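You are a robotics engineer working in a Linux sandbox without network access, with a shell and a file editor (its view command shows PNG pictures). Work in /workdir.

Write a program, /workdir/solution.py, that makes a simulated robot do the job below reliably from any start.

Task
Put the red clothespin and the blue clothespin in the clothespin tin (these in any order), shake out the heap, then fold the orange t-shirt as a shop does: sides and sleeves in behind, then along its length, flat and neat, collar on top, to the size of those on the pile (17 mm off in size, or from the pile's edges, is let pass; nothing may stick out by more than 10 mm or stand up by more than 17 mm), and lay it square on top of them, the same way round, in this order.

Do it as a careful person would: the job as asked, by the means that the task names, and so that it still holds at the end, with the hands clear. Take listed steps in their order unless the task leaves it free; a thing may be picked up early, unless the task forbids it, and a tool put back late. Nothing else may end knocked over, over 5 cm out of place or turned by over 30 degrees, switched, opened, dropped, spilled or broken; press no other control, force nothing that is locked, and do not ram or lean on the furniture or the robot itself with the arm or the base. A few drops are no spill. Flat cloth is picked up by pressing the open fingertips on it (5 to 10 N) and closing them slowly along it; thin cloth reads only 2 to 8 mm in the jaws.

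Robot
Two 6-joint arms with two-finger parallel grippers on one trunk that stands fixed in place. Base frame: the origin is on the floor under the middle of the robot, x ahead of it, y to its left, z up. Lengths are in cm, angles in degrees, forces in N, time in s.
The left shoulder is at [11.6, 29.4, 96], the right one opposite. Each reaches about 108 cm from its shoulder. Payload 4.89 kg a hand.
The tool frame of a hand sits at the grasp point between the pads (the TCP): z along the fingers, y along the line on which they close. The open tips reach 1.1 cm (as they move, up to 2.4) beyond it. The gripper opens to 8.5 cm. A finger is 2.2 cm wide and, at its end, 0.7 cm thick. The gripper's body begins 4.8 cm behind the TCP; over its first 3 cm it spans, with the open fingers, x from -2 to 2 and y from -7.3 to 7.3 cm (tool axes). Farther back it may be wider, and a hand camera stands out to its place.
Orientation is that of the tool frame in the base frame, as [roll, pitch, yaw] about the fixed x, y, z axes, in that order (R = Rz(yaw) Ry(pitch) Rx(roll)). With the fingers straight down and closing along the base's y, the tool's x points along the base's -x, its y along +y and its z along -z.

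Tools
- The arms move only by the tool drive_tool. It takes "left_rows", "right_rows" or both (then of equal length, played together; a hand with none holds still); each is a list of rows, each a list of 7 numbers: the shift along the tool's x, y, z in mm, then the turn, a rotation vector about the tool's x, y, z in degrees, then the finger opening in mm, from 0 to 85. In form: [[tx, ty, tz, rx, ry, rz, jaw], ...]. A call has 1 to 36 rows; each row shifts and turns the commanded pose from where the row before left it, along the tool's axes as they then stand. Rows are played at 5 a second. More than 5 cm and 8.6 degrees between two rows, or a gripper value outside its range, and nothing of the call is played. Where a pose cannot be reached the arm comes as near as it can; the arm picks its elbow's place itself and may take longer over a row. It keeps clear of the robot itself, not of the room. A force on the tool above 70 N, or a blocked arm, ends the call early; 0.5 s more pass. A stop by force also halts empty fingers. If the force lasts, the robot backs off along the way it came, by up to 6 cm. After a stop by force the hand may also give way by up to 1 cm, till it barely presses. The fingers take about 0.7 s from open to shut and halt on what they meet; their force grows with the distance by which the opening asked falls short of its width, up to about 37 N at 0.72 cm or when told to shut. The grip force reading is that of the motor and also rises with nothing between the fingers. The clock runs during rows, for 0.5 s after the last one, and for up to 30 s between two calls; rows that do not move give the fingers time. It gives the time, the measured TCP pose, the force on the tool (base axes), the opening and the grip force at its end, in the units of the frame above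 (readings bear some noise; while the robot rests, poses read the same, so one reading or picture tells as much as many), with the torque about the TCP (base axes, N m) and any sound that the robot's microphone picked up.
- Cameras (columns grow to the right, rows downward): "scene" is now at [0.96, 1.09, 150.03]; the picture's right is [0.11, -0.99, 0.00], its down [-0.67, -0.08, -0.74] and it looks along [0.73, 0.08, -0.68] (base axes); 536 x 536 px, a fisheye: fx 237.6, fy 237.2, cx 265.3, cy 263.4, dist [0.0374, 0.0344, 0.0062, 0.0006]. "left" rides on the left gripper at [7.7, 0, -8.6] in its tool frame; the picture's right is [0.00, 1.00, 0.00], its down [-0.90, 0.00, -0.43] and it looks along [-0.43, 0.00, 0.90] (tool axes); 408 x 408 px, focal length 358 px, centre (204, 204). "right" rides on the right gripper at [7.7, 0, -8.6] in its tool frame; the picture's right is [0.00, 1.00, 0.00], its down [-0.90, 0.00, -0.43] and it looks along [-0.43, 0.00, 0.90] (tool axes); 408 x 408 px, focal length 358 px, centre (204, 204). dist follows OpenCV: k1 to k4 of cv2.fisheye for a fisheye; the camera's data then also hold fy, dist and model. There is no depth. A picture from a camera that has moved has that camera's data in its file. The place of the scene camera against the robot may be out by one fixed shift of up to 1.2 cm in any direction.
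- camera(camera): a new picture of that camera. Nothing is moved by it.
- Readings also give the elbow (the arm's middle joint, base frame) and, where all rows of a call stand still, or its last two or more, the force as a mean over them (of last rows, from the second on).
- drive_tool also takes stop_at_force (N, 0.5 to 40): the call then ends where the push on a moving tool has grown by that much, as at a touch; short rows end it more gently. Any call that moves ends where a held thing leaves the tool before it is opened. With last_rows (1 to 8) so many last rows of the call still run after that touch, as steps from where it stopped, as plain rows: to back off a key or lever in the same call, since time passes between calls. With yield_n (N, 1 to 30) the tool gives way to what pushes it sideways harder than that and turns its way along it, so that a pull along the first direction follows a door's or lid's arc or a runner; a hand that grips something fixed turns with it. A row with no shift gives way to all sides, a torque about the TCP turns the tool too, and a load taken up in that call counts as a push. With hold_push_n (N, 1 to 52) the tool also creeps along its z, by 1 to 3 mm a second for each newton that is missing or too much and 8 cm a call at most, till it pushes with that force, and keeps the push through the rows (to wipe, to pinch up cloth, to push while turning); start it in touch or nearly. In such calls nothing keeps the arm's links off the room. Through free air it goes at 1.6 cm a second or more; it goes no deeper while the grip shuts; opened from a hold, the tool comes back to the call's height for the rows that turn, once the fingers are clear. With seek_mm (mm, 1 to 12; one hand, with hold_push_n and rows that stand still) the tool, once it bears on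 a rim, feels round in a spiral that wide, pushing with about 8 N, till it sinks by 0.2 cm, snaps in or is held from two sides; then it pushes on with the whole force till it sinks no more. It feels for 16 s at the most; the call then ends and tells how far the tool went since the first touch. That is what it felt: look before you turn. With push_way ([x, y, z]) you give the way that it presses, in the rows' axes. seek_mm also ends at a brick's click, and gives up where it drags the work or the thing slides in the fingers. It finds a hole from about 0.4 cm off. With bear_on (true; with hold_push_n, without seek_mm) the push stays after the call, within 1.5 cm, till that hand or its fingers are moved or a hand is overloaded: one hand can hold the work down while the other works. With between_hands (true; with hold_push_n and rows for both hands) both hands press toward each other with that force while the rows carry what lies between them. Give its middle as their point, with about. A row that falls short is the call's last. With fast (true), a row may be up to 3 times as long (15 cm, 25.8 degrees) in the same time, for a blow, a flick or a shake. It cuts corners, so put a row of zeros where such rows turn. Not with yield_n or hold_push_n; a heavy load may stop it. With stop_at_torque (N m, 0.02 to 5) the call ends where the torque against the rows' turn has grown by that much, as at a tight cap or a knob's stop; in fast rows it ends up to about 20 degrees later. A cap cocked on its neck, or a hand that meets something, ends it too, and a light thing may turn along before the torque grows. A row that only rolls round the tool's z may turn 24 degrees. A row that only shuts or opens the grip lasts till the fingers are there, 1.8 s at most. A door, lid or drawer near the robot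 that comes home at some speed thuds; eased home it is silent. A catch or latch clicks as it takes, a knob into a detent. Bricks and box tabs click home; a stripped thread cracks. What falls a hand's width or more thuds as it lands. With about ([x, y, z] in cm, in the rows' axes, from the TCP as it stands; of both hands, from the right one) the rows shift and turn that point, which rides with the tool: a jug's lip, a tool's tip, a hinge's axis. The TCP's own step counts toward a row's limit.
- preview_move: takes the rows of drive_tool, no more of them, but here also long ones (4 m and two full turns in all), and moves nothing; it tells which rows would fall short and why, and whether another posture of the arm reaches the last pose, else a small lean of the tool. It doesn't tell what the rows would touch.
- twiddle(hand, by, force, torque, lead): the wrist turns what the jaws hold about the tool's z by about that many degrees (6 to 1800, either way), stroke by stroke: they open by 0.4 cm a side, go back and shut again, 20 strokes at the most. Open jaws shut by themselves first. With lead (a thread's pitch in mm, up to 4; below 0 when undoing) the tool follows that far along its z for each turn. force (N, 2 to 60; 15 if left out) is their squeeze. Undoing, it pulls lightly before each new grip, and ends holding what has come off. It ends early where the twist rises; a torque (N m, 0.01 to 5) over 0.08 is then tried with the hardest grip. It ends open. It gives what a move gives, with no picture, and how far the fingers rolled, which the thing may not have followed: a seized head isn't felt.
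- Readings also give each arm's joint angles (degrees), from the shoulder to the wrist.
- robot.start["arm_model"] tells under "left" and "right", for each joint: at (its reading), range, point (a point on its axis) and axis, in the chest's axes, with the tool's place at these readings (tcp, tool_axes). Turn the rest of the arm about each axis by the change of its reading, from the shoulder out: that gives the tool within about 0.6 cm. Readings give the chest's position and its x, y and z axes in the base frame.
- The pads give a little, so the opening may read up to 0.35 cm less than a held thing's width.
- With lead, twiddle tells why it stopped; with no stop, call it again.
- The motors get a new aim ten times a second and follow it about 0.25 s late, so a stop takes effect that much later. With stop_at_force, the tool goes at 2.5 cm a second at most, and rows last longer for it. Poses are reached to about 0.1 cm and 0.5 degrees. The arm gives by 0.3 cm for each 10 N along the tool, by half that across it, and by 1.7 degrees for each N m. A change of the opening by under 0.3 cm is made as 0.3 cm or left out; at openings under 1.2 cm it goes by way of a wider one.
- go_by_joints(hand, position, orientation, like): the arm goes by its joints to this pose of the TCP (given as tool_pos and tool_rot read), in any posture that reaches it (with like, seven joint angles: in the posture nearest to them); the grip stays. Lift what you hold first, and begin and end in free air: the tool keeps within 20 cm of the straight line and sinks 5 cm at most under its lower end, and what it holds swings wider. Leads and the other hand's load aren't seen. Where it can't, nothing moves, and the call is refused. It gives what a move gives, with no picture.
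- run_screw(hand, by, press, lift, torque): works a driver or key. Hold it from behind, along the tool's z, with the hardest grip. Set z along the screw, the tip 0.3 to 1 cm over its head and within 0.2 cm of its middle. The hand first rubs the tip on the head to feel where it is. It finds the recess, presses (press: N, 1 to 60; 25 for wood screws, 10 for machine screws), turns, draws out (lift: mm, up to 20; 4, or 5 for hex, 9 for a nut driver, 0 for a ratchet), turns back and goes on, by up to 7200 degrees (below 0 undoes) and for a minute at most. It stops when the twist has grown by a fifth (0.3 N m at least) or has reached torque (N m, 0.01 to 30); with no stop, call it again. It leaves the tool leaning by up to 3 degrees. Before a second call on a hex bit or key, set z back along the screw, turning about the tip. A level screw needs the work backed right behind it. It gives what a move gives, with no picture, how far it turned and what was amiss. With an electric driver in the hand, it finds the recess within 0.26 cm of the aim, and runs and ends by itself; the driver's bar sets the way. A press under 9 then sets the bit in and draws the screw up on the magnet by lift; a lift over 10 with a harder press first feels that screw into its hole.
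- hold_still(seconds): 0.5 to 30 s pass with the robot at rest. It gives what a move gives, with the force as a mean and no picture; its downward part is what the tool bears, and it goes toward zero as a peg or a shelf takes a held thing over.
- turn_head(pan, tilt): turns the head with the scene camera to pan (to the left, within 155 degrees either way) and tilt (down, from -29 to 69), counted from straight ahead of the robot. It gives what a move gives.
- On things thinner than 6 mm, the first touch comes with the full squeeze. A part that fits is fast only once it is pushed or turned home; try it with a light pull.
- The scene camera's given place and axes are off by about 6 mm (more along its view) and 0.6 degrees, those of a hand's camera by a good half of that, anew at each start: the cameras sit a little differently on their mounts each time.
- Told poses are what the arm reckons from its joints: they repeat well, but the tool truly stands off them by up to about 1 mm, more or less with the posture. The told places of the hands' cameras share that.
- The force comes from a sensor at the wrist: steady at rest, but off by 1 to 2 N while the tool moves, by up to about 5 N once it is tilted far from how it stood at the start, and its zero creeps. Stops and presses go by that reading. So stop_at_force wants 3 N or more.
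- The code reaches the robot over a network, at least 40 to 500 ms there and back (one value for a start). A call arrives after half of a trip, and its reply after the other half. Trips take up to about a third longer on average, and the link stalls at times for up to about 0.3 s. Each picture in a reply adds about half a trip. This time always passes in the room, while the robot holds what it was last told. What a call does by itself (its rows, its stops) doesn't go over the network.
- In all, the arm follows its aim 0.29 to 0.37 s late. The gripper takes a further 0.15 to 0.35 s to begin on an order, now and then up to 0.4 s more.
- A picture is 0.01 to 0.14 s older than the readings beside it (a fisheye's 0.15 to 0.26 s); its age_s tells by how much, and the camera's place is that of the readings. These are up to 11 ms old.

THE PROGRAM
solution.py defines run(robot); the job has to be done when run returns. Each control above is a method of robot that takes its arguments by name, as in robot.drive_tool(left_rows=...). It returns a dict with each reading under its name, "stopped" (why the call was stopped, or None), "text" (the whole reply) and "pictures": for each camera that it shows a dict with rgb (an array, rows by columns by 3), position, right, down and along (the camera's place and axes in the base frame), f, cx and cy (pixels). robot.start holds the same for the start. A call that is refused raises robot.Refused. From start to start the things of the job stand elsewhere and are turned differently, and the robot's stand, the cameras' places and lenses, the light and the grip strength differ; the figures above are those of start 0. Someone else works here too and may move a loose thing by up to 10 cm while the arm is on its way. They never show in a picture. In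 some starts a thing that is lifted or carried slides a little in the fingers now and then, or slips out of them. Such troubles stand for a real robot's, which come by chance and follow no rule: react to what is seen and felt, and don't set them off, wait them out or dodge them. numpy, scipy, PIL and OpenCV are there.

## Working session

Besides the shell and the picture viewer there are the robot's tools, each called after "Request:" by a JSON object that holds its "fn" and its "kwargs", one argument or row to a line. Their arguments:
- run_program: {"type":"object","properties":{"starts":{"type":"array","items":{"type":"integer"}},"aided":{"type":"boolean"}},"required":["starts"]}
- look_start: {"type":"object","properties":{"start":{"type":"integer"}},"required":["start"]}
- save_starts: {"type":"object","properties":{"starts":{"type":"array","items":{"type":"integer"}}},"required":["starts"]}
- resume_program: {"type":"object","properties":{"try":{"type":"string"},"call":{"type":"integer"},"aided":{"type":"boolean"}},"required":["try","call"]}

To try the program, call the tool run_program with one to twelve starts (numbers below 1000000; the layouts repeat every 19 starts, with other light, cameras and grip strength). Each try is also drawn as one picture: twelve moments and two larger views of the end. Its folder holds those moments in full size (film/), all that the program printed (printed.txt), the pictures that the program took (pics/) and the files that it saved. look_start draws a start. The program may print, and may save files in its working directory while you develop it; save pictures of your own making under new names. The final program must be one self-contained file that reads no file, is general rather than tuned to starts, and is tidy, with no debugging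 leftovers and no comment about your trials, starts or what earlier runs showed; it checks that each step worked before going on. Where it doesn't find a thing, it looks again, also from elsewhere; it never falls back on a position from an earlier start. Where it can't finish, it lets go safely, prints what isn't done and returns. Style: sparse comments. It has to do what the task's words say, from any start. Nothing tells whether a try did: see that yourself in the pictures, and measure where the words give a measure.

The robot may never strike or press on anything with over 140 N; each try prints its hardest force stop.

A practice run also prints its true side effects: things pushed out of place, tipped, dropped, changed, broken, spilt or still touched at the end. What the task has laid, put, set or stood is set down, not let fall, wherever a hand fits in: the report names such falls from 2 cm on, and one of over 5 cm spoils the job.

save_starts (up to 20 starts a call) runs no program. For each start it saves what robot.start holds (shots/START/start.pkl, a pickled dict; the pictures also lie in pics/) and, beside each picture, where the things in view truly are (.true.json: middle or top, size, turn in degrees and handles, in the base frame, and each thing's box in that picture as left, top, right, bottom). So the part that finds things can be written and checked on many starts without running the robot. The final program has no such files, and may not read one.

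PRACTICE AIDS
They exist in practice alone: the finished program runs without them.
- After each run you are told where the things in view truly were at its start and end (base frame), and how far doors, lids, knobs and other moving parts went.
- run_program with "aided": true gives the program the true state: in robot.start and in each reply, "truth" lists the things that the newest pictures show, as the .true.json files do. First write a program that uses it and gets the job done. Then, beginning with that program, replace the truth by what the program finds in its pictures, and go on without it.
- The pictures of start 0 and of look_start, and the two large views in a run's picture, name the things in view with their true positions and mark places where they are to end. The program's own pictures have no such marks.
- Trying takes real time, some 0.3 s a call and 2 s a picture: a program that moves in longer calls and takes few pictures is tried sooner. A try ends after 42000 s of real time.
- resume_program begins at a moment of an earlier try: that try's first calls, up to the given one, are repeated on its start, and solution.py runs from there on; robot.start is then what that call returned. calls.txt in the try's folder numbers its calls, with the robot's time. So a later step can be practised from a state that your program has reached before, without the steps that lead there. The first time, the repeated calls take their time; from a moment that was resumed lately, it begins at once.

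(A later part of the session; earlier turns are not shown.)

```bash
cd /workdir/runs/008_start1; ls | head -150 | tr '\n' ' '; echo; ls pics | tr '\n' ' '; echo; grep -n "SIGHT\|STRIP\|PILE\|MISSES\|BACK\|SPAN\|anew" log.txt; cat ../../dev/rows.py ../../dev/sheet2.py
```

```text
calls.txt film film.png log.txt pics printed.txt shot_000_left.pkl shot_001_right.pkl shot_002_left.pkl shot_003_right.pkl shot_004_left.pkl shot_005_right.pkl shot_006_scene.pkl shot_007_left.pkl shot_008_right.pkl shot_009_left.pkl shot_010_right.pkl shot_011_scene.pkl shot_012_left.pkl shot_013_right.pkl shot_014_scene.pkl shot_015_left.pkl shot_016_right.pkl shot_017_left.pkl shot_018_right.pkl shot_019_left.pkl shot_020_right.pkl shot_021_left.pkl shot_022_right.pkl shot_023_left.pkl shot_024_right.pkl shot_025_left.pkl shot_026_right.pkl shot_027_left.pkl shot_028_right.pkl shot_029_right.pkl shot_030_right.pkl shot_031_right.pkl shot_032_left.pkl shot_033_right.pkl shot_034_left.pkl shot_035_right.pkl shot_036_scene.pkl shot_037_left.pkl shot_038_right.pkl shot_039_left.pkl shot_040_right.pkl shot_041_right.pkl shot_042_right.pkl shot_043_right.pkl shot_044_right.pkl solution.py top_002.png top_004.png top_006.png top_009.png top_011.png top_014.png top_017.png top_021.png top_025.png top_029.png top_043.png top_045.png 
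000_left.json 000_left.png 000_right.json 000_right.png 000_scene.json 000_scene.png 002_left.json 002_left.png 003_right.json 003_right.png 016_left.json 016_left.png 017_right.json 017_right.png 030_left.json 030_left.png 031_right.json 031_right.png 041_scene.json 041_scene.png 046_left.json 046_left.png 047_right.json 047_right.png 070_left.json 070_left.png 071_right.json 071_right.png 080_scene.json 080_scene.png 084_left.json 084_left.png 085_right.json 085_right.png 094_scene.json 094_scene.png 100_left.json 100_left.png 101_right.json 101_right.png 107_left.json 107_left.png 108_right.json 108_right.png 111_left.json 111_left.png 112_right.json 112_right.png 122_left.json 122_left.png 123_right.json 123_right.png 126_left.json 126_left.png 127_right.json 127_right.png 133_left.json 133_left.png 134_right.json 134_right.png 138_left.json 138_left.png 139_right.json 139_right.png 141_right.json 141_right.png 143_right.json 143_right.png 151_right.json 151_right.png 155_left.json 155_left.png 156_right.json 156_right.png 158_left.json 158_left.png 159_right.json 159_right.png 161_scene.json 161_scene.png 162_left.json 162_left.png 163_right.json 163_right.png 165_left.json 165_left.png 166_right.json 166_right.png 169_right.json 169_right.png 171_right.json 171_right.png 179_right.json 179_right.png 181_right.json 181_right.png 
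6:SIGHT 2 280 True 
7:SIGHT 2 280 True line
20:SIGHT 4 448 True 
21:SIGHT 4 448 True line
34:SIGHT 6 389 True 
35:SIGHT 6 389 True spread
47:SPAN 37.80262962736665
59:SIGHT 9 915 True 
66:SIGHT 9 915 True side 1 up 1
78:Taking hold anew: the cloth is not in the fingers
88:SIGHT 11 477 True 
89:SIGHT 11 477 True spread
101:SPAN 45.637307343650434
113:SIGHT 14 808 True 
121:SIGHT 14 808 True side -1 up 0
133:SPAN 35.2800184657104
147:SIGHT 17 1351 True 
151:SIGHT 17 1351 True fold -1
169:SIGHT 21 1191 True 
173:SIGHT 21 1191 True fold 1
194:SIGHT 25 724 True 
195:STRIP [ 85.  -10.9  94.5] 42.90672036984941 18.26381968673128 [array([-0.026,  9.362]), array([ 0.025, -9.222])]
196:SIGHT 25 724 True length
214:SIGHT 29 397 True 
215:SIGHT 29 397 True packet 24.6 x 18.4
220:PILE [ 77.86 -35.23] 18.3 21.8 17.9 {'name': 'folded blue t-shirt', 'centre': [78.2, -35.1, 77.9], 'size': [18.9, 22.9, 2.1], 'yaw': -72.0, 'tilt': 0, 'foot_top_z': [76.9, 79.0]}
229:PILE [ 75.75 -17.38] 15.9 21.8 18.0 {'name': 'folded blue t-shirt', 'centre': [76.1, -17.3, 77.9], 'size': [18.9, 22.9, 2.1], 'yaw': -75.0, 'tilt': 0, 'foot_top_z': [76.9, 79.0]}
257:SIGHT 43 437 True stack 26.0 x 20.4
258:MISSES [[-1.3, -0.9], [0.5, -3.2], [2.8, 1.4], [4.6, -0.9]]
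269:SIGHT 45 435 True stack 26.0 x 20.4
270:BACK [ 78.4 -35.3  16.9] [ 77.9 -35.2  18.3] {'name': 'folded blue t-shirt', 'centre': [78.5, -35.3, 77.9], 'size': [18.9, 22.9, 2.1], 'yaw': -71.0, 'tilt': 0, 'foot_top_z': [76.9, 79.0]}
import sys,glob,cv2,numpy as np
# rows.py scale first count dirs...   one row of top views per dir
scale,first,n=float(sys.argv[1]),int(sys.argv[2]),int(sys.argv[3]); rows=[]
for d in sys.argv[4:]:
    fs=sorted(glob.glob(d+'/top_*.png'))[first:][:n]; ims=[]
    for f in fs:
        im=cv2.imread(f)[:305,:400]; im=cv2.resize(im,None,fx=scale,fy=scale,interpolation=cv2.INTER_AREA); cv2.putText(im,d.split('start')[-1]+'/'+f[-6:-4],(2,12),0,0.42,(0,255,255),1); ims.append(im)
    if ims: rows.append(np.hstack(ims+[ims[0]*0]*(n-len(ims))))
cv2.imwrite('/tmp/o.png',np.vstack(rows))
import sys,glob,cv2,numpy as np
# sheet2.py cols scale files...
cols,scale=int(sys.argv[1]),float(sys.argv[2]); ims=[]
for f in sys.argv[3:]:
    im=cv2.imread(f)
    if im is None: continue
    im=cv2.resize(im,None,fx=scale,fy=scale,interpolation=cv2.INTER_AREA); cv2.putText(im,f.split('start')[-1].replace('top_','')[:-4],(3,13),0,0.45,(0,255,255),1); ims.append(im)
H=max(i.shape[0] for i in ims);W=max(i.shape[1] for i in ims); ims=[np.pad(i,((0,H-i.shape[0]),(0,W-i.shape[1]),(0,0))) for i in ims]; ims+=[ims[0]*0]*(-len(ims)%cols)
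cv2.imwrite('/tmp/o.png',np.vstack([np.hstack(ims[i:i+cols]) for i in range(0,len(ims),cols)]))
```

```bash
cd /workdir/runs; python3 ../dev/sheet2.py 5 0.75 008_start1/pics/{126_left,133_left,134_right,138_left,155_left,158_left,159_right,162_left,165_left,169_right}.png 008_start5/pics/*_right.png 2>/dev/null; ls 008_start5/pics/*.png | tail -22 | tr '\n' ' '; ls 008_start9/pics/*.png | tail -22 | tr '\n' ' '; python3 ../dev/sheet2.py 5 0.75 008_start1/pics/{126_left,133_left,134_right,138_left,155_left,158_left,159_right,162_left,165_left,169_right}.png; sed -n 194,258p 008_start1/log.txt | cut -c1-190
```

```text
008_start5/pics/118_left.png 008_start5/pics/119_right.png 008_start5/pics/125_left.png 008_start5/pics/126_right.png 008_start5/pics/131_left.png 008_start5/pics/132_right.png 008_start5/pics/134_right.png 008_start5/pics/136_right.png 008_start5/pics/144_right.png 008_start5/pics/148_left.png 008_start5/pics/149_right.png 008_start5/pics/151_left.png 008_start5/pics/152_right.png 008_start5/pics/154_scene.png 008_start5/pics/155_left.png 008_start5/pics/156_right.png 008_start5/pics/158_left.png 008_start5/pics/159_right.png 008_start5/pics/162_right.png 008_start5/pics/164_right.png 008_start5/pics/172_right.png 008_start5/pics/174_right.png 008_start9/pics/135_left.png 008_start9/pics/136_right.png 008_start9/pics/142_left.png 008_start9/pics/143_right.png 008_start9/pics/148_left.png 008_start9/pics/149_right.png 008_start9/pics/151_right.png 008_start9/pics/153_right.png 008_start9/pics/161_right.png 008_start9/pics/164_left.png 008_start9/pics/165_right.png 008_start9/pics/168_left.png 008_start9/pics/169_right.png 008_start9/pics/171_scene.png 008_start9/pics/172_left.png 008_start9/pics/173_right.png 008_start9/pics/175_left.png 008_start9/pics/176_right.png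 008_start9/pics/179_right.png 008_start9/pics/181_right.png 008_start9/pics/189_right.png 008_start9/pics/191_right.png SIGHT 25 724 True 
STRIP [ 85.  -10.9  94.5] 42.90672036984941 18.26381968673128 [array([-0.026,  9.362]), array([ 0.025, -9.222])]
SIGHT 25 724 True length
FOLD {'left': [([92.4, -9.8, 75.6], [8.0, -41.0], 105), ([92.2, -9.0, 75.0], [8.0, -41.0], 105), ([91.7, -2.6, 80.9], [7.0, -32.0], 105), ([90.8, 8.9, 83.0], [-5.0, -33.0], 105), ([89.8, 20.
[256.8|6188]   drive26  left [91.12, -9.3, 81.85] [179.7, -31.8, -75.1] F [-0.5, 0.1, -0.7] w 2.24 0.0
[256.8|6188]   drive26  right [78.77, -10.25, 82.05] [-179.7, 32.0, 144.9] F [-0.1, 0.4, -0.7] w 2.16 0.1
[258.3|6200]   drive4  left [92.14, -9.89, 74.93] [-180.0, -32.1, -75.3] F [-0.1, 0.3, 5.2] w 2.24 0.1
[258.3|6200]   drive4  right [78.86, -10.31, 75.01] [-179.9, 32.3, 144.9] F [-1.3, 0.5, 7.8] w 2.16 0.5
[265.1|6306]   drive6  left [92.51, -9.79, 74.92] [-179.9, -32.1, -75.5] F [-1.8, -0.4, 5.4] w 0.24 5.5
[265.1|6306]   drive6  right [79.51, -9.49, 74.99] [179.8, 32.4, 144.7] F [-1.3, -1.0, 6.3] w 0.16 42.8
[269.8|6376]   drive20  left [89.32, 26.91, 77.0] [172.9, -34.4, -72.9] F [0.2, 0.0, -0.4] w 0.24 5.4
[269.8|6376]   drive20  right [75.93, 25.0, 76.94] [170.7, 21.0, 142.8] F [0.2, 0.6, -0.9] w 0.16 42.9
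  shot 25 left ([[88.3, 26.6, 76.8], [80.9, 23.1, 76.1], [83.2, 25.1, 76.2], [80.1, 21.3, 75.5]], [78.9, 32.0, 74.3], 0.27, 79.8)
  shot 26 right ([[88.3, 26.6, 76.8], [80.9, 23.1, 76.1], [83.2, 25.1, 76.2], [80.1, 21.3, 75.5]], [78.9, 32.0, 74.3], 0.27, 79.8)
[272.6|6404]   drive8  left [89.0, 30.33, 82.07] [173.1, -33.8, -73.5] F [0.1, 0.2, -0.6] w 1.84 0.1
[272.6|6404]   drive8  right [75.67, 28.32, 82.12] [162.2, 15.3, 142.2] F [-0.2, 0.7, -1.3] w 1.76 0.1
[278.8|6416]   drive26  left [78.36, 35.39, 107.9] [-180.0, 0.1, 89.9] F [0.1, 0.5, -0.7] w 8.52 0.0
[278.8|6416]   drive26  right [78.43, 4.62, 107.77] [-171.7, 5.5, -89.5] F [0.1, 0.6, -1.6] w 8.52 0.1
  shot 27 left ([[87.0, 27.3, 76.9], [80.9, 23.0, 76.1], [83.2, 25.1, 76.2], [80.1, 21.2, 75.6]], [78.9, 32.0, 74.3], 0.28, 79.9)
  shot 28 right ([[87.0, 27.3, 76.9], [80.9, 23.0, 76.1], [83.2, 25.1, 76.2], [80.1, 21.2, 75.6]], [78.9, 32.0, 74.3], 0.28, 79.9)
SIGHT 29 397 True 
SIGHT 29 397 True packet 24.6 x 18.4
[282.2|6422]   drive11  right [67.91, -37.99, 99.9] [179.8, 0.2, 179.8] F [0.0, 0.7, -1.1] w 8.52 0.0
  shot 29 right ([[87.0, 27.3, 76.9], [80.9, 23.0, 76.1], [83.2, 25.1, 76.2], [80.1, 21.2, 75.6]], [78.9, 32.0, 74.3], 0.28, 79.9)
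[284.0|6426]   drive4  right [79.0, -35.25, 107.07] [-180.0, -10.0, -180.0] F [-0.8, 0.2, -0.1] w 8.52 0.1
  shot 30 right ([[87.0, 27.3, 76.9], [80.9, 23.0, 76.1], [83.2, 25.1, 76.2], [80.1, 21.2, 75.6]], [78.9, 32.0, 74.3], 0.28, 79.9)
PILE [ 77.86 -35.23] 18.3 21.8 17.9 {'name': 'folded blue t-shirt', 'centre': [78.2, -35.1, 77.9], 'size': [18.9, 22.9, 2.1], 'yaw': -72.0, 'tilt': 0, 'foot_top_z': [76.9, 79.0]}
[287.8|6433]   drive14  left [55.94, 44.02, 103.93] [179.8, 0.2, 89.9] F [0.1, 0.2, -0.3] w 8.52 0.0
[287.8|6433]   drive14  right [79.95, -50.14, 83.97] [179.8, 0.1, -71.5] F [-0.2, 0.4, -0.7] w 6.04 0.0
[292.7|6442]   drive21 {'stop_at_force': 6} right [80.0, -50.15, 73.68] [179.8, 0.1, -71.6] F [-0.4, 0.0, -0.8] w 6.04 0.1
[293.9|6444]   drive2  right [79.41, -48.54, 73.68] [179.8, 0.1, -71.6] F [0.1, -0.2, -1.0] w 6.04 0.0
[297.2|6455]   drive13  right [76.66, -30.33, 73.62] [-180.0, -0.1, -75.9] F [-0.5, -3.7, 0.0] w 6.04 0.2
[298.8|6458]   drive4  right [76.83, -32.29, 85.98] [-180.0, 0.0, -75.9] F [-0.4, 0.2, -1.4] w 6.04 0.0
[302.2|6464]   drive13  right [76.99, -16.9, 107.01] [-179.7, -9.6, 179.8] F [-0.5, 0.2, -0.5] w 8.52 0.1
  shot 31 right ([[87.0, 27.3, 76.9], [80.9, 23.0, 76.1], [83.2, 25.1, 76.2], [80.1, 21.2, 75.6]], [78.9, 32.0, 74.3], 0.28, 79.9)
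PILE [ 75.75 -17.38] 15.9 21.8 18.0 {'name': 'folded blue t-shirt', 'centre': [76.1, -17.3, 77.9], 'size': [18.9, 22.9, 2.1], 'yaw': -75.0, 'tilt': 0, 'foot_top_z': [76.9, 79.0]}
LAY 0 [-6. 39.] {'left': [([87.6, 13.1, 78.0], [4.0, 21.0], -174), ([86.5, 21.9, 94.6], [6.0, 1.0], -169), ([87.1, 11.5, 102.0], [20.0, -13.0], -137), ([86.5, 0.4, 101.4], [34.0, -2.0], -102
[306.1|6473]   drive13  left [87.33, 10.85, 81.97] [-157.9, -5.4, 4.9] F [0.0, 0.4, -0.5] w 3.64 0.0
[306.1|6473]   drive13  right [80.11, 9.33, 81.99] [152.5, 35.4, 170.3] F [-0.7, 2.1, -2.0] w 3.64 0.0
[307.7|6488]   drive4  left [88.39, 10.5, 75.2] [-158.0, -5.5, 5.0] F [-0.7, -0.2, 0.2] w 3.64 0.0
[307.7|6488]   drive4  right [80.17, 9.36, 75.78] [152.4, 35.6, 170.3] F [-0.7, 2.4, -1.4] w 3.64 0.1
  shot 32 left ([[86.6, 27.4, 76.6], [80.9, 23.0, 76.1], [83.2, 25.1, 76.2], [80.1, 21.2, 75.6]], [78.9, 32.0, 74.3], 0.28, 79.9)
  shot 33 right ([[86.6, 27.4, 76.6], [80.9, 23.0, 76.1], [83.2, 25.1, 76.1], [80.1, 21.2, 75.6]], [78.9, 32.0, 74.3], 0.28, 79.9)
[310.7|6565]   drive8  left [88.22, 11.61, 74.67] [-157.9, -5.5, 4.9] F [-0.6, -1.0, 2.1] w 0.28 42.4
[310.7|6565]   drive8  right [80.04, 10.47, 75.31] [152.3, 35.7, 170.2] F [-0.6, 1.1, 1.8] w 0.48 9.5
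  shot 34 left ([[87.4, 26.9, 76.6], [81.0, 23.3, 76.2], [83.3, 25.3, 76.2], [80.2, 21.4, 75.6]], [78.9, 32.2, 74.3], 0.27, 79.9)
  shot 35 right ([[87.4, 26.9, 76.6], [81.0, 23.3, 76.2], [83.3, 25.3, 76.2], [80.2, 21.4, 75.6]], [78.9, 32.2, 74.3], 0.27, 79.9)
[316.3|6687]   drive22  left [85.71, -10.3, 101.0] [140.0, -4.8, 109.8] F [-0.9, -0.5, -1.2] w 0.24 42.9
[316.3|6687]   drive22  right [88.09, -18.3, 100.93] [-132.9, 28.9, -46.9] F [-1.9, 2.4, -2.8] w 0.44 7.2
  shot 36 scene ([[82.6, -6.5, 83.7], [89.0, -18.7, 84.2], [87.3, -15.2, 79.6], [90.3, -16.6, 84.7]], [91.7, -14.0, 76.7], 0.1, 102.0)
  shot 37 left ([[82.0, -6.9, 83.8], [88.9, -18.6, 84.3], [87.1, -14.9, 79.7], [90.3, -16.4, 84.8]], [91.9, -13.7, 76.8], 0.1, 102.1)
  shot 38 right ([[81.7, -6.3, 84.0], [88.9, -18.6, 84.3], [87.1, -15.0, 79.7], [90.3, -16.4, 84.8]], [91.7, -13.8, 76.8], 0.1, 102.1)
[320.8|6807]   drive16  left [65.41, -16.03, 80.29] [119.7, -2.7, 111.1] F [-1.1, -0.1, -0.4] w 0.24 42.9
[320.8|6807]   drive16  right [67.69, -24.1, 80.3] [-114.1, 18.2, -39.0] F [-1.6, 3.1, -0.8] w 0.44 7.0
  shot 39 left ([[76.3, -8.8, 79.4], [81.4, -22.6, 79.9], [86.3, -15.3, 79.1], [83.3, -18.1, 80.2]], [89.4, -14.6, 78.6], 0.31, 82.7)
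  shot 40 right ([[76.3, -8.8, 79.4], [81.4, -22.6, 79.9], [86.3, -15.3, 79.1], [83.3, -18.1, 80.2]], [89.4, -14.6, 78.6], 0.31, 82.7)
[323.6|6852]   drive9  left [58.7, -17.93, 85.26] [119.7, -2.7, 111.1] F [-1.2, 0.1, -1.5] w 1.64 0.1
[323.6|6852]   drive9  right [60.97, -26.05, 85.29] [-114.1, 18.2, -39.0] F [-1.6, 2.5, -2.1] w 1.84 0.1
[328.4|6861]   drive19  left [56.01, 44.01, 104.04] [-179.7, -0.2, 109.6] F [-0.2, -0.4, -0.3] w 1.64 0.1
[328.4|6861]   drive19  right [76.74, -13.25, 106.9] [-179.9, -10.3, -179.9] F [-1.0, -0.1, -0.1] w 8.52 0.1
  shot 41 right ([[76.4, -8.8, 79.3], [81.5, -22.6, 79.8], [86.3, -15.3, 79.1], [83.4, -18.0, 80.1]], [89.4, -14.6, 78.4], 0.31, 82.7)
[330.6|6866]   drive2  right [76.77, -21.31, 107.06] [-180.0, -9.8, -179.8] F [-0.6, 0.3, -0.1] w 8.52 0.1
  shot 42 right ([[76.4, -8.8, 79.3], [81.5, -22.6, 79.8], [86.3, -15.3, 79.1], [83.4, -18.0, 80.1]], [89.4, -14.6, 78.4], 0.31, 82.7)
SIGHT 43 437 True stack 26.0 x 20.4
MISSES [[-1.3, -0.9], [0.5, -3.2], [2.8, 1.4], [4.6, -0.9]]
```

View /tmp/o.png

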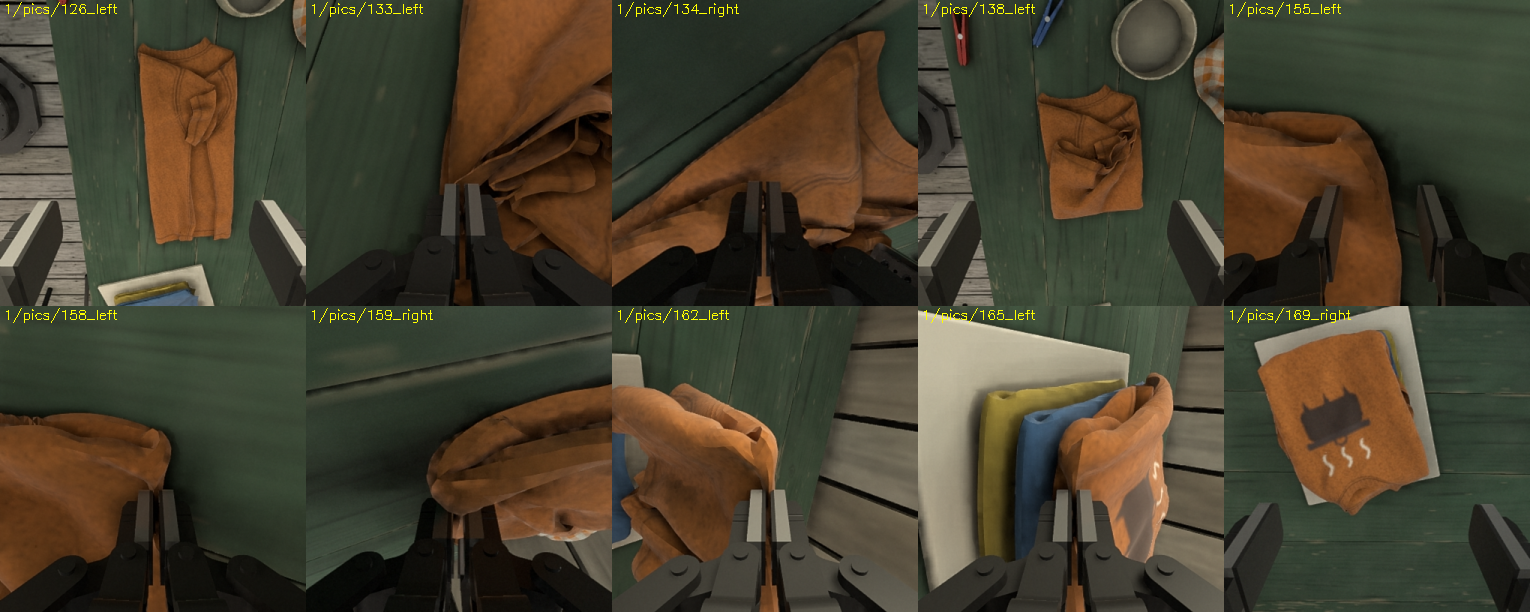

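```bash
cd /workdir/runs; grep -h "STRIP\|FAR EDGE\|packet \|corner \(left\|right\)" 008_start{1,5,9}/log.txt; cat /tmp/g.py; python3 /tmp/g.py 2>&1 | tail -50; cat /tmp/ps.py
```

```text
   corner left [ 32.5 -24.5]
   corner right [  0.2 -15.2]
FAR EDGE off [-3.1, -0.8] [ 82.6 -10.9  91.8]
   corner left [31.  25.1]
   corner right [ 0.3 15.8]
STRIP [ 85.  -10.9  94.5] 42.90672036984941 18.26381968673128 [array([-0.026,  9.362]), array([ 0.025, -9.222])]
SIGHT 29 397 True packet 24.6 x 18.4
   corner left [ 29.9 -24.7]
   corner right [  0.7 -11.5]
FAR EDGE off [-1.8, 1.2] [ 85.8 -12.5  97.3]
   corner left [30.3 25.5]
   corner right [ 0.3 10.6]
STRIP [ 87.4 -12.3 100.6] 42.697561569904586 19.274235320864733 [array([0.018, 9.013]), array([-0.026, -8.03 ])]
SIGHT 29 408 True packet 24.1 x 19.2
   corner left [ 30.6 -25.1]
   corner right [  0.  -13.1]
FAR EDGE off [1.1, 3.6] [ 85.8 -10.3  92.7]
   corner left [30.4 25.4]
   corner right [ 2.9 15.9]
STRIP [ 84.  -11.3  95. ] 41.96202915775467 18.418663944738583 [array([3.00e-03, 8.83e+00]), array([ 4.000e-03, -8.982e+00])]
SIGHT 33 388 True packet 22.6 x 19.0
import sys,re,glob; sys.path.insert(0,'/workdir/dev')
from sol import *
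pat=re.compile(r"\[([\d.]+)\|(\d+)\]\s+(drive\d+|jaws.*?\]) (\{.*?\})? ?(left|right) (\[.*?\]) (\[.*?\]) F")
st=pickle.load(open('/workdir/shots/2/start.pkl','rb')); A={h:Arm(st['arm_model'][h],np.array([0,0,96.])) for h in HANDS}; out=[]
for f in glob.glob('/workdir/runs/00[58]*/log.txt'):
    P={}; Ls=open(f).read().split('\n')
    for i,l in enumerate(Ls):
        m=pat.match(l)
        if not m: continue
        P[m[5]]=(np.array(eval(m[6])),Rotation.from_euler('xyz',eval(m[7]),degrees=True).as_matrix())
        n=pat.match(Ls[i+1])
        if len(P)==2 and not(n and n[1]==m[1]):
            a,b=[A[h].balls(*P[h]) for h in HANDS]
            if a is None or b is None: continue
            D=np.linalg.norm(a[:,None,:3]-b[:,:3],axis=-1)-a[:,3:]-b[:,3]; k=np.unravel_index(D.argmin(),D.shape); meet='meet' in Ls[i+1]
            if D.min()<6.5 or meet: out.append((round(D.min(),1),meet,divmod(int(k[0]),9),divmod(int(k[1]),9),f[14:25],m[1]))
for o in sorted(out)[:32]: print(*o)
print([o for o in out if o[1]])
-4.8 True (6, 8) (5, 7) 005_start10 16.4
-4.6 True (6, 8) (5, 7) 005_start10 17.9
-3.6 True (7, 0) (5, 8) 005_start9/ 19.7
-3.6 True (7, 0) (5, 8) 005_start9/ 20.7
-3.4 True (7, 0) (5, 2) 005_start3/ 60.2
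-3.0 True (7, 0) (5, 2) 005_start4/ 37.5
-2.8 False (7, 0) (5, 4) 005_start8/ 43.1
-2.7 True (7, 0) (5, 8) 005_start6/ 17.1
-2.5 True (4, 0) (8, 8) 005_start3/ 18.4
-2.5 True (7, 0) (5, 8) 005_start0/ 19.5
-2.0 False (7, 0) (7, 7) 005_start11 47.9
-2.0 True (7, 0) (5, 8) 005_start6/ 15.4
-1.9 False (7, 0) (7, 8) 005_start9/ 47.1
-1.9 True (7, 0) (5, 8) 005_start7/ 14.3
-1.8 False (7, 0) (7, 8) 005_start2/ 39.5
-1.8 False (7, 0) (7, 8) 005_start2/ 42.3
-1.8 False (7, 0) (7, 8) 005_start9/ 44.4
-1.7 True (7, 0) (7, 8) 005_start1/ 14.4
-1.7 True (7, 0) (7, 8) 005_start1/ 15.5
-1.6 False (5, 6) (5, 8) 005_start11 22.7
-1.1 False (7, 0) (7, 8) 005_start6/ 18.8
-1.0 True (4, 0) (8, 8) 005_start4/ 14.3
-0.9 False (7, 0) (7, 8) 005_start0/ 21.2
-0.3 True (4, 0) (8, 8) 005_start6/ 37.0
-0.3 True (4, 1) (8, 8) 005_start6/ 38.7
-0.2 True (5, 8) (4, 8) 005_start5/ 46.6
-0.2 True (5, 8) (4, 8) 005_start5/ 47.8
-0.1 True (4, 0) (7, 8) 005_start8/ 19.5
0.2 True (4, 5) (7, 8) 005_start2/ 14.4
0.2 True (4, 5) (7, 8) 005_start2/ 16.0
0.8 True (4, 1) (7, 8) 005_start5/ 20.6
0.9 True (4, 1) (7, 8) 005_start5/ 21.8
[(np.float64(-1.0), True, (4, 0), (8, 8), '005_start4/', '14.3'), (np.float64(-3.0), True, (7, 0), (5, 2), '005_start4/', '37.5'), (np.float64(-1.7), True, (7, 0), (7, 8), '005_start1/', '14.4'), (np.float64(-1.7), True, (7, 0), (7, 8), '005_start1/', '15.5'), (np.float64(5.8), True, (4, 4), (8, 8), '005_start1/', '32.9'), (np.float64(5.8), True, (4, 4), (8, 8), '005_start1/', '34.0'), (np.float64(-1.9), True, (7, 0), (5, 8), '005_start7/', '14.3'), (np.float64(7.0), True, (5, 0), (8, 8), '005_start7/', '31.4'), (np.float64(-3.6), True, (7, 0), (5, 8), '005_start9/', '19.7'), (np.float64(-3.6), True, (7, 0), (5, 8), '005_start9/', '20.7'), (np.float64(-2.0), True, (7, 0), (5, 8),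 '005_start6/', '15.4'), (np.float64(-2.7), True, (7, 0), (5, 8), '005_start6/', '17.1'), (np.float64(-0.3), True, (4, 0), (8, 8), '005_start6/', '37.0'), (np.float64(-0.3), True, (4, 1), (8, 8), '005_start6/', '38.7'), (np.float64(-0.1), True, (4, 0), (7, 8), '005_start8/', '19.5'), (np.float64(0.8), True, (4, 1), (7, 8), '005_start5/', '20.6'), (np.float64(0.9), True, (4, 1), (7, 8), '005_start5/', '21.8'), (np.float64(-0.2), True, (5, 8), (4, 8), '005_start5/', '46.6'), (np.float64(-0.2), True, (5, 8), (4, 8), '005_start5/', '47.8'), (np.float64(-2.5), True, (4, 0), (8, 8), '005_start3/', '18.4'), (np.float64(-3.4), True, (7, 0), (5, 2), '005_start3/', '60.2'), (np.float64(5.8), True, (4, 1), (5, 0), '008_start2/', '138.4'), (np.float64(5.9), True, (4, 1), (5, 0), '008_start2/', '152.1'), (np.float64(6.2), True, (4, 1), (5, 0), '008_start2/', '165.9'), (np.float64(6.1), True, (4, 1), (5, 0), '008_start2/', '179.5'), (np.float64(0.2), True, (4, 5), (7, 8), '005_start2/', '14.4'), (np.float64(0.2), True, (4, 5), (7, 8), '005_start2/', '16.0'), (np.float64(-4.8), True, (6, 8), (5, 7), '005_start10', '16.4'), (np.float64(-4.6), True, (6, 8), (5, 7), '005_start10', '17.9'), (np.float64(7.2), True, (4, 3), (8, 8), '005_start10', '35.7'), (np.float64(-2.5), True, (7, 0), (5, 8), '005_start0/', '19.5'), (np.float64(1.9), True, (3, 8), (8, 8), '005_start0/', '38.9')]
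import re,glob,sys
pat=re.compile(r"\[([\d.]+)\|(\d+)\]\s+(drive\d+|jaws.*?\]) (\{.*?\})? ?(left|right) (\[.*?\]) (\[.*?\]) F (\[.*?\]) w ([\d.]+) ([\d.]+)")
for f in sorted(glob.glob(sys.argv[1])):
    ev=[]
    for l in open(f):
        m=pat.match(l)
        if m: ev.append((float(m[1]),int(m[2]),m[3],m[5],eval(m[6]),eval(m[7]),eval(m[8]),float(m[9]),float(m[10])))
    out=[]
    for i,e in enumerate(ev):
        same=[x for x in ev[:i] if x[3]==e[3]]
        if same and same[-1][7]>1.5 and e[7]<1.3 and e[4][2]<77:
            nxt=[]
            for x in ev[i+1:]:
                if x[3]==e[3]:
                    if x[7]>1.3: break
                    nxt.append("%.2f/%.0f"%(x[7],x[8]))
            print(f.split('/')[1][-7:],e[3][0],"dt%.1f r%d z%.2f F%.0f>%.0f w0 %.1f |"%(e[0]-same[-1][0],e[1]-same[-1][1],e[4][2]-74,same[-1][6][2],e[6][2],same[-1][7]),"%.2f/%.0f"%(e[7],e[8]),' '.join(nxt[:4]))
```

```bash
cd /workdir/runs; python3 /tmp/ps.py '/workdir/runs/008_start*/log.txt' 2>&1 | cut -c1-150 | tail -90; cat /tmp/st.py
```

```text
workdir l dt3.3 r10 z0.09 F0>2 w0 2.2 | 0.00/34 0.00/35
workdir l dt3.2 r9 z0.10 F2>4 w0 2.2 | 0.00/34 0.00/34
workdir l dt3.0 r8 z0.08 F1>2 w0 2.2 | 0.00/34 0.00/34
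workdir l dt2.9 r7 z0.10 F1>4 w0 2.2 | 0.00/35 0.00/35
workdir l dt2.4 r7 z0.08 F0>1 w0 2.2 | 0.00/34 0.00/35
workdir l dt2.5 r6 z0.08 F0>2 w0 2.2 | 0.00/34 0.00/34
workdir l dt2.5 r7 z0.12 F0>2 w0 2.2 | 0.00/34 0.00/35
workdir l dt7.5 r268 z0.27 F4>5 w0 2.6 | 0.41/4 0.24/36 0.24/36 0.24/36
workdir l dt3.1 r86 z0.19 F5>5 w0 2.6 | 0.15/36 0.13/36 0.13/36 0.13/36
workdir l dt7.7 r239 z0.18 F6>5 w0 2.6 | 0.32/36 0.32/36 0.32/35 0.32/35 0.32/36
workdir r dt7.7 r239 z0.39 F9>7 w0 2.6 | 0.41/8 0.36/7 0.36/7 0.36/8 0.36/6
workdir l dt7.3 r239 z0.18 F5>6 w0 2.6 | 0.56/5 0.36/35 0.36/36 0.36/36 0.36/36
workdir r dt7.3 r239 z0.23 F5>5 w0 2.6 | 0.56/5 0.36/36 0.36/36 0.36/35 0.36/36
workdir r dt7.4 r293 z0.62 F4>6 w0 2.6 | 0.56/7 0.52/5 0.32/36 0.32/36 0.32/36
workdir l dt2.7 r98 z-0.07 F1>3 w0 3.6 | 0.00/29 0.00/29 0.00/29
workdir l dt7.3 r225 z0.39 F9>7 w0 2.6 | 0.64/5 0.36/36 0.36/36 0.36/36 0.32/36
workdir r dt7.3 r225 z0.12 F4>6 w0 2.6 | 0.48/5 0.48/4 0.48/4 0.48/4 0.48/4
workdir l dt7.4 r292 z0.30 F5>5 w0 2.6 | 0.44/6 0.37/4 0.37/4 0.27/37
workdir l dt7.2 r242 z0.32 F6>7 w0 2.6 | 0.44/9 0.41/7 0.41/8 0.41/7
workdir l dt7.7 r352 z0.51 F10>10 w0 2.6 | 0.37/8 0.27/6 0.27/5 0.27/5 0.27/5
workdir r dt7.7 r352 z0.16 F3>5 w0 2.6 | 0.41/5 0.37/5 0.37/4 0.37/5 0.37/4
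workdir l dt3.8 r165 z0.38 F7>7 w0 2.6 | 0.44/38 0.41/38 0.41/38 0.41/38 0.41/38
workdir r dt3.8 r165 z0.25 F1>3 w0 2.6 | 0.00/33 0.00/31 0.00/31
workdir l dt7.6 r296 z0.35 F8>6 w0 2.6 | 0.24/38 0.20/38 0.20/38 0.20/37 0.17/38
workdir r dt7.6 r296 z0.21 F4>4 w0 2.6 | 0.44/8 0.41/7 0.41/8 0.41/7 0.41/7
workdir l dt7.6 r270 z0.22 F4>6 w0 2.6 | 0.31/38 0.31/38 0.31/38 0.31/38 0.31/38
workdir r dt7.6 r270 z0.31 F7>7 w0 2.6 | 0.51/7 0.24/38 0.24/38 0.24/38 0.24/38
workdir l dt2.2 r64 z0.47 F4>4 w0 2.2 | 0.20/6 0.20/5
workdir r dt2.2 r64 z0.36 F6>6 w0 2.2 | 0.44/13 0.41/12
workdir l dt6.7 r298 z0.23 F7>6 w0 2.2 | 0.20/38 0.17/38
workdir r dt6.7 r298 z0.18 F3>4 w0 2.2 | 0.20/38 0.20/38
workdir l dt2.4 r56 z1.09 F8>6 w0 2.2 | 0.27/8 0.24/6
workdir r dt2.4 r56 z0.85 F5>5 w0 2.2 | 0.17/4 0.14/3
workdir l dt7.9 r118 z0.79 F-1>0 w0 4.5 | 0.17/38 0.14/38 0.14/37
workdir r dt7.9 r118 z1.50 F4>2 w0 4.4 | 0.65/25 0.51/38 0.51/38
workdir l dt7.2 r293 z0.53 F9>8 w0 2.6 | 0.47/4 0.00/28
workdir l dt7.7 r223 z0.40 F6>5 w0 2.6 | 0.47/6 0.23/35 0.23/35 0.23/35
workdir l dt7.5 r252 z0.24 F6>6 w0 2.6 | 0.55/4 0.31/35 0.31/35 0.31/35 0.31/35
workdir r dt7.5 r252 z0.19 F4>6 w0 2.6 | 0.20/35 0.20/35 0.20/35 0.20/35 0.20/35
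workdir l dt7.4 r268 z0.31 F7>7 w0 2.6 | 0.59/6 0.35/35 0.35/34 0.35/34 0.31/35
workdir r dt7.4 r268 z0.32 F8>7 w0 2.6 | 0.16/35 0.16/35 0.16/34 0.16/35 0.16/35
workdir l dt8.5 r504 z0.23 F4>4 w0 2.6 | 0.31/12 0.31/12 0.31/12 0.31/12
workdir l dt8.0 r362 z0.28 F8>5 w0 2.7 | 0.47/9 0.43/7 0.43/7 0.43/7 0.39/6
workdir r dt8.0 r362 z0.32 F5>7 w0 2.6 | 0.47/4 0.27/35 0.27/35 0.27/34 0.27/35
workdir l dt3.5 r110 z0.57 F2>3 w0 2.6 | 0.23/34 0.20/35 0.20/34 0.20/35 0.20/35
workdir r dt3.5 r110 z0.20 F7>6 w0 2.6 | 0.23/35 0.23/34 0.23/35 0.23/35 0.23/35
workdir l dt2.7 r113 z0.62 F10>9 w0 2.6 | 0.16/43 0.12/42 0.12/43 0.00/30
workdir l dt3.1 r75 z0.50 F12>8 w0 2.6 | 0.24/42 0.20/43 0.20/43 0.20/43
workdir l dt7.7 r247 z0.43 F9>8 w0 2.7 | 0.32/43 0.32/43 0.32/42 0.32/42 0.32/43
workdir r dt7.7 r247 z0.18 F4>5 w0 2.6 | 0.24/43 0.20/43 0.20/43 0.20/43 0.20/43
workdir l dt7.1 r277 z0.42 F7>7 w0 2.6 | 0.32/43 0.32/42 0.32/42 0.32/42 0.32/42
workdir r dt7.1 r277 z0.25 F4>6 w0 2.6 | 0.56/7 0.36/43 0.36/42 0.36/42 0.32/43
workdir l dt16.3 r472 z0.50 F3>4 w0 2.6 | 0.36/6 0.36/5 0.36/5 0.36/5 0.36/5
workdir r dt16.3 r472 z0.17 F4>5 w0 2.6 | 0.16/7 0.00/0 0.00/0
workdir l dt4.0 r127 z0.19 F3>4 w0 2.6 | 0.20/43 0.20/43 0.20/43 0.20/43 0.20/42
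workdir r dt4.0 r127 z0.33 F6>6 w0 2.6 | 0.20/43 0.20/43 0.20/43 0.20/42 0.20/43
workdir l dt7.7 r238 z0.27 F4>6 w0 2.6 | 0.44/6 0.40/5 0.44/6 0.40/5 0.44/6
workdir r dt7.7 r238 z0.24 F4>8 w0 2.6 | 0.40/6 0.36/6 0.36/5 0.36/5 0.36/5
workdir l dt8.1 r285 z0.57 F4>5 w0 2.6 | 0.44/7 0.40/6 0.40/6 0.44/6
workdir l dt7.5 r242 z0.26 F6>7 w0 2.6 | 0.47/3 0.32/30 0.32/30 0.32/29
workdir l dt7.8 r349 z0.48 F10>8 w0 2.6 | 0.72/7 0.40/30 0.40/30 0.40/29 0.40/30
workdir r dt7.8 r349 z0.24 F4>6 w0 2.6 | 0.32/30 0.29/30 0.29/30 0.29/30 0.29/29
workdir r dt7.6 r260 z0.52 F9>7 w0 2.6 | 0.51/3 0.00/23
workdir r dt3.8 r147 z0.48 F9>7 w0 2.6 | 0.21/29 0.21/30 0.25/30 0.25/30 0.25/30
workdir l dt3.1 r136 z0.04 F0>5 w0 3.6 | 0.00/22 0.00/22 0.00/23
workdir l dt7.6 r270 z0.41 F7>7 w0 2.6 | 0.55/5 0.36/30 0.36/30 0.36/30 0.36/30
workdir r dt7.6 r270 z0.37 F6>7 w0 2.6 | 0.25/30 0.25/29 0.25/30 0.25/29 0.25/29
workdir l dt7.8 r366 z0.46 F9>8 w0 2.6 | 0.40/30 0.36/30 0.36/30 0.36/30 0.36/30
workdir r dt7.8 r366 z0.24 F5>6 w0 2.6 | 0.21/10 0.21/10 0.21/9 0.21/10 0.21/9
workdir l dt11.7 r426 z0.58 F1>3 w0 2.1 | 0.37/6 0.33/5 0.33/5 0.33/5
workdir l dt2.9 r89 z0.41 F7>7 w0 2.3 | 0.30/44 0.22/44 0.22/44 0.22/44
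workdir l dt7.6 r334 z0.44 F10>8 w0 2.2 | 0.37/7 0.33/5 0.33/5 0.33/5 0.33/5
workdir r dt7.6 r334 z0.50 F10>7 w0 2.3 | 0.33/6 0.30/4 0.30/5 0.30/5 0.30/4
workdir l dt7.4 r242 z0.27 F5>5 w0 2.3 | 0.37/6 0.33/6 0.33/6 0.33/5 0.33/5
workdir r dt7.4 r242 z0.24 F6>7 w0 2.1 | 0.37/6 0.22/44 0.22/43 0.22/44 0.22/44
workdir l dt7.6 r453 z0.46 F10>7 w0 2.2 | 0.37/16 0.33/13 0.33/13 0.33/12 0.33/13
workdir r dt7.6 r453 z0.94 F3>4 w0 2.2 | 0.18/44 0.18/44 0.18/44 0.18/44 0.18/44
workdir l dt7.4 r228 z0.39 F8>7 w0 2.1 | 0.41/6 0.22/44 0.22/44 0.22/44 0.22/43
workdir r dt7.4 r228 z0.24 F5>5 w0 2.2 | 0.11/44 0.11/44 0.11/44 0.11/44 0.11/43
workdir l dt7.7 r265 z0.34 F8>5 w0 2.3 | 0.33/5 0.33/4 0.30/4 0.18/44 0.18/44
workdir r dt7.7 r265 z0.24 F4>6 w0 2.3 | 0.15/44 0.15/44 0.15/44 0.15/44 0.15/44
workdir l dt3.0 r62 z0.76 F5>4 w0 2.2 | 0.00/36 
workdir r dt3.0 r62 z0.26 F4>4 w0 2.3 | 0.18/44 0.18/44
workdir l dt2.8 r51 z0.62 F3>5 w0 2.8 | 0.33/44 0.33/44
workdir l dt2.9 r49 z0.23 F5>5 w0 2.3 | 0.07/44 0.07/43
workdir r dt2.9 r49 z0.25 F7>7 w0 2.1 | 0.18/44 0.18/44
workdir l dt3.0 r61 z1.04 F8>7 w0 2.1 | 0.18/44 0.18/44
workdir r dt3.0 r61 z0.67 F5>5 w0 2.3 | 0.15/44 0.15/44
workdir l dt8.1 r202 z0.52 F-1>0 w0 3.7 | 0.33/44 0.30/44 0.30/44
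workdir r dt8.1 r202 z1.25 F-0>2 w0 3.6 | 0.41/44 0.37/44 0.37/44
import sys,pickle,glob; sys.path.insert(0,'/workdir/dev')
from sol import *
def load(d,n):
    s=pickle.load(open(glob.glob('%s/shot_%03d_*'%(d,n))[0],'rb')); return Picture(s['data']),s
def relief(pics,grid,levels,sh=(0,0)):
    sc=[]
    for z in levels:
        I=[]
        for k,p in enumerate(pics):
            g=np.log(grid.view(p,z)[0].sum(-1)+10); g=cv2.GaussianBlur(g,(0,0),.8)-cv2.GaussianBlur(g,(0,0),3); g=g/np.sqrt(cv2.GaussianBlur(g*g,(0,0),3)+1e-5); I.append(np.roll(g,sh,(0,1)) if k else g)
        sc.append(cv2.GaussianBlur(I[0]*I[1],(0,0),4))
    sc=ndimage.gaussian_filter1d(np.array(sc),.7,axis=0); return levels[sc.argmax(0)],sc.max(0)
out=[]
for d,n,base in (('1',17,0),('1',23,0),('5',23,0),('1',27,0),('1',41,4.45),('5',41,4.45)):
    d='/workdir/runs/008_start'+d; (a,s),(b,_)=load(d,n if n!=17 else 19),load(d,n+1 if n!=17 else 20); c=Sight([a,b],base+.5).middle; g=Grid((c[0]-16,c[0]+16,c[1]-24,c[1]+24),.13)
    lv=np.arange(-.6,7,.15)+base; m=orange(g.view(a,base+1)[0])
    best=max(range(-6,7),key=lambda k:relief([a,b],g,lv[::2],(k,0))[1][m].mean()); z,q=relief([a,b],g,lv,(best,0)); z=z-base
    print(n,best,q[m].mean(),np.percentile(z[m&(q>.45)],[5,25,50,75,95]).round(1),'table',np.median(z[~m&(q>.5)]))
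    col=cv2.applyColorMap(np.clip(z/5*255,0,255).astype(np.uint8),cv2.COLORMAP_TURBO); col[q<.4]=0
    out.append(np.vstack([g.view(a,base+1)[0][...,::-1].astype(np.uint8)[:240,:360],col[:240,:360]]))
cv2.imwrite('/tmp/o.png',np.vstack([np.hstack(out[:3]),np.hstack(out[3:])]))
```

```bash
cd /workdir/runs; ls 008_start5/top* 008_start9/top* | tr '\n' ' '; grep -h "fold -1\|fold 1\| length" 008_start{5,9}/log.txt; python3 ../dev/sheet2.py 3 1.15 008_start1/top_0{17,21,25}.png 008_start5/top_0{17,21,25}.png 008_start9/top_0{21,25,29}.png
```

```text
008_start5/top_002.png 008_start5/top_004.png 008_start5/top_006.png 008_start5/top_009.png 008_start5/top_011.png 008_start5/top_014.png 008_start5/top_017.png 008_start5/top_021.png 008_start5/top_025.png 008_start5/top_029.png 008_start5/top_043.png 008_start5/top_045.png 008_start9/top_002.png 008_start9/top_004.png 008_start9/top_006.png 008_start9/top_009.png 008_start9/top_012.png 008_start9/top_015.png 008_start9/top_018.png 008_start9/top_021.png 008_start9/top_025.png 008_start9/top_029.png 008_start9/top_033.png 008_start9/top_047.png 008_start9/top_049.png SIGHT 17 1250 True fold -1
SIGHT 21 1016 True fold 1
SIGHT 25 718 True length
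SIGHT 21 1268 True fold -1
SIGHT 25 987 True fold 1
SIGHT 29 716 True length
```

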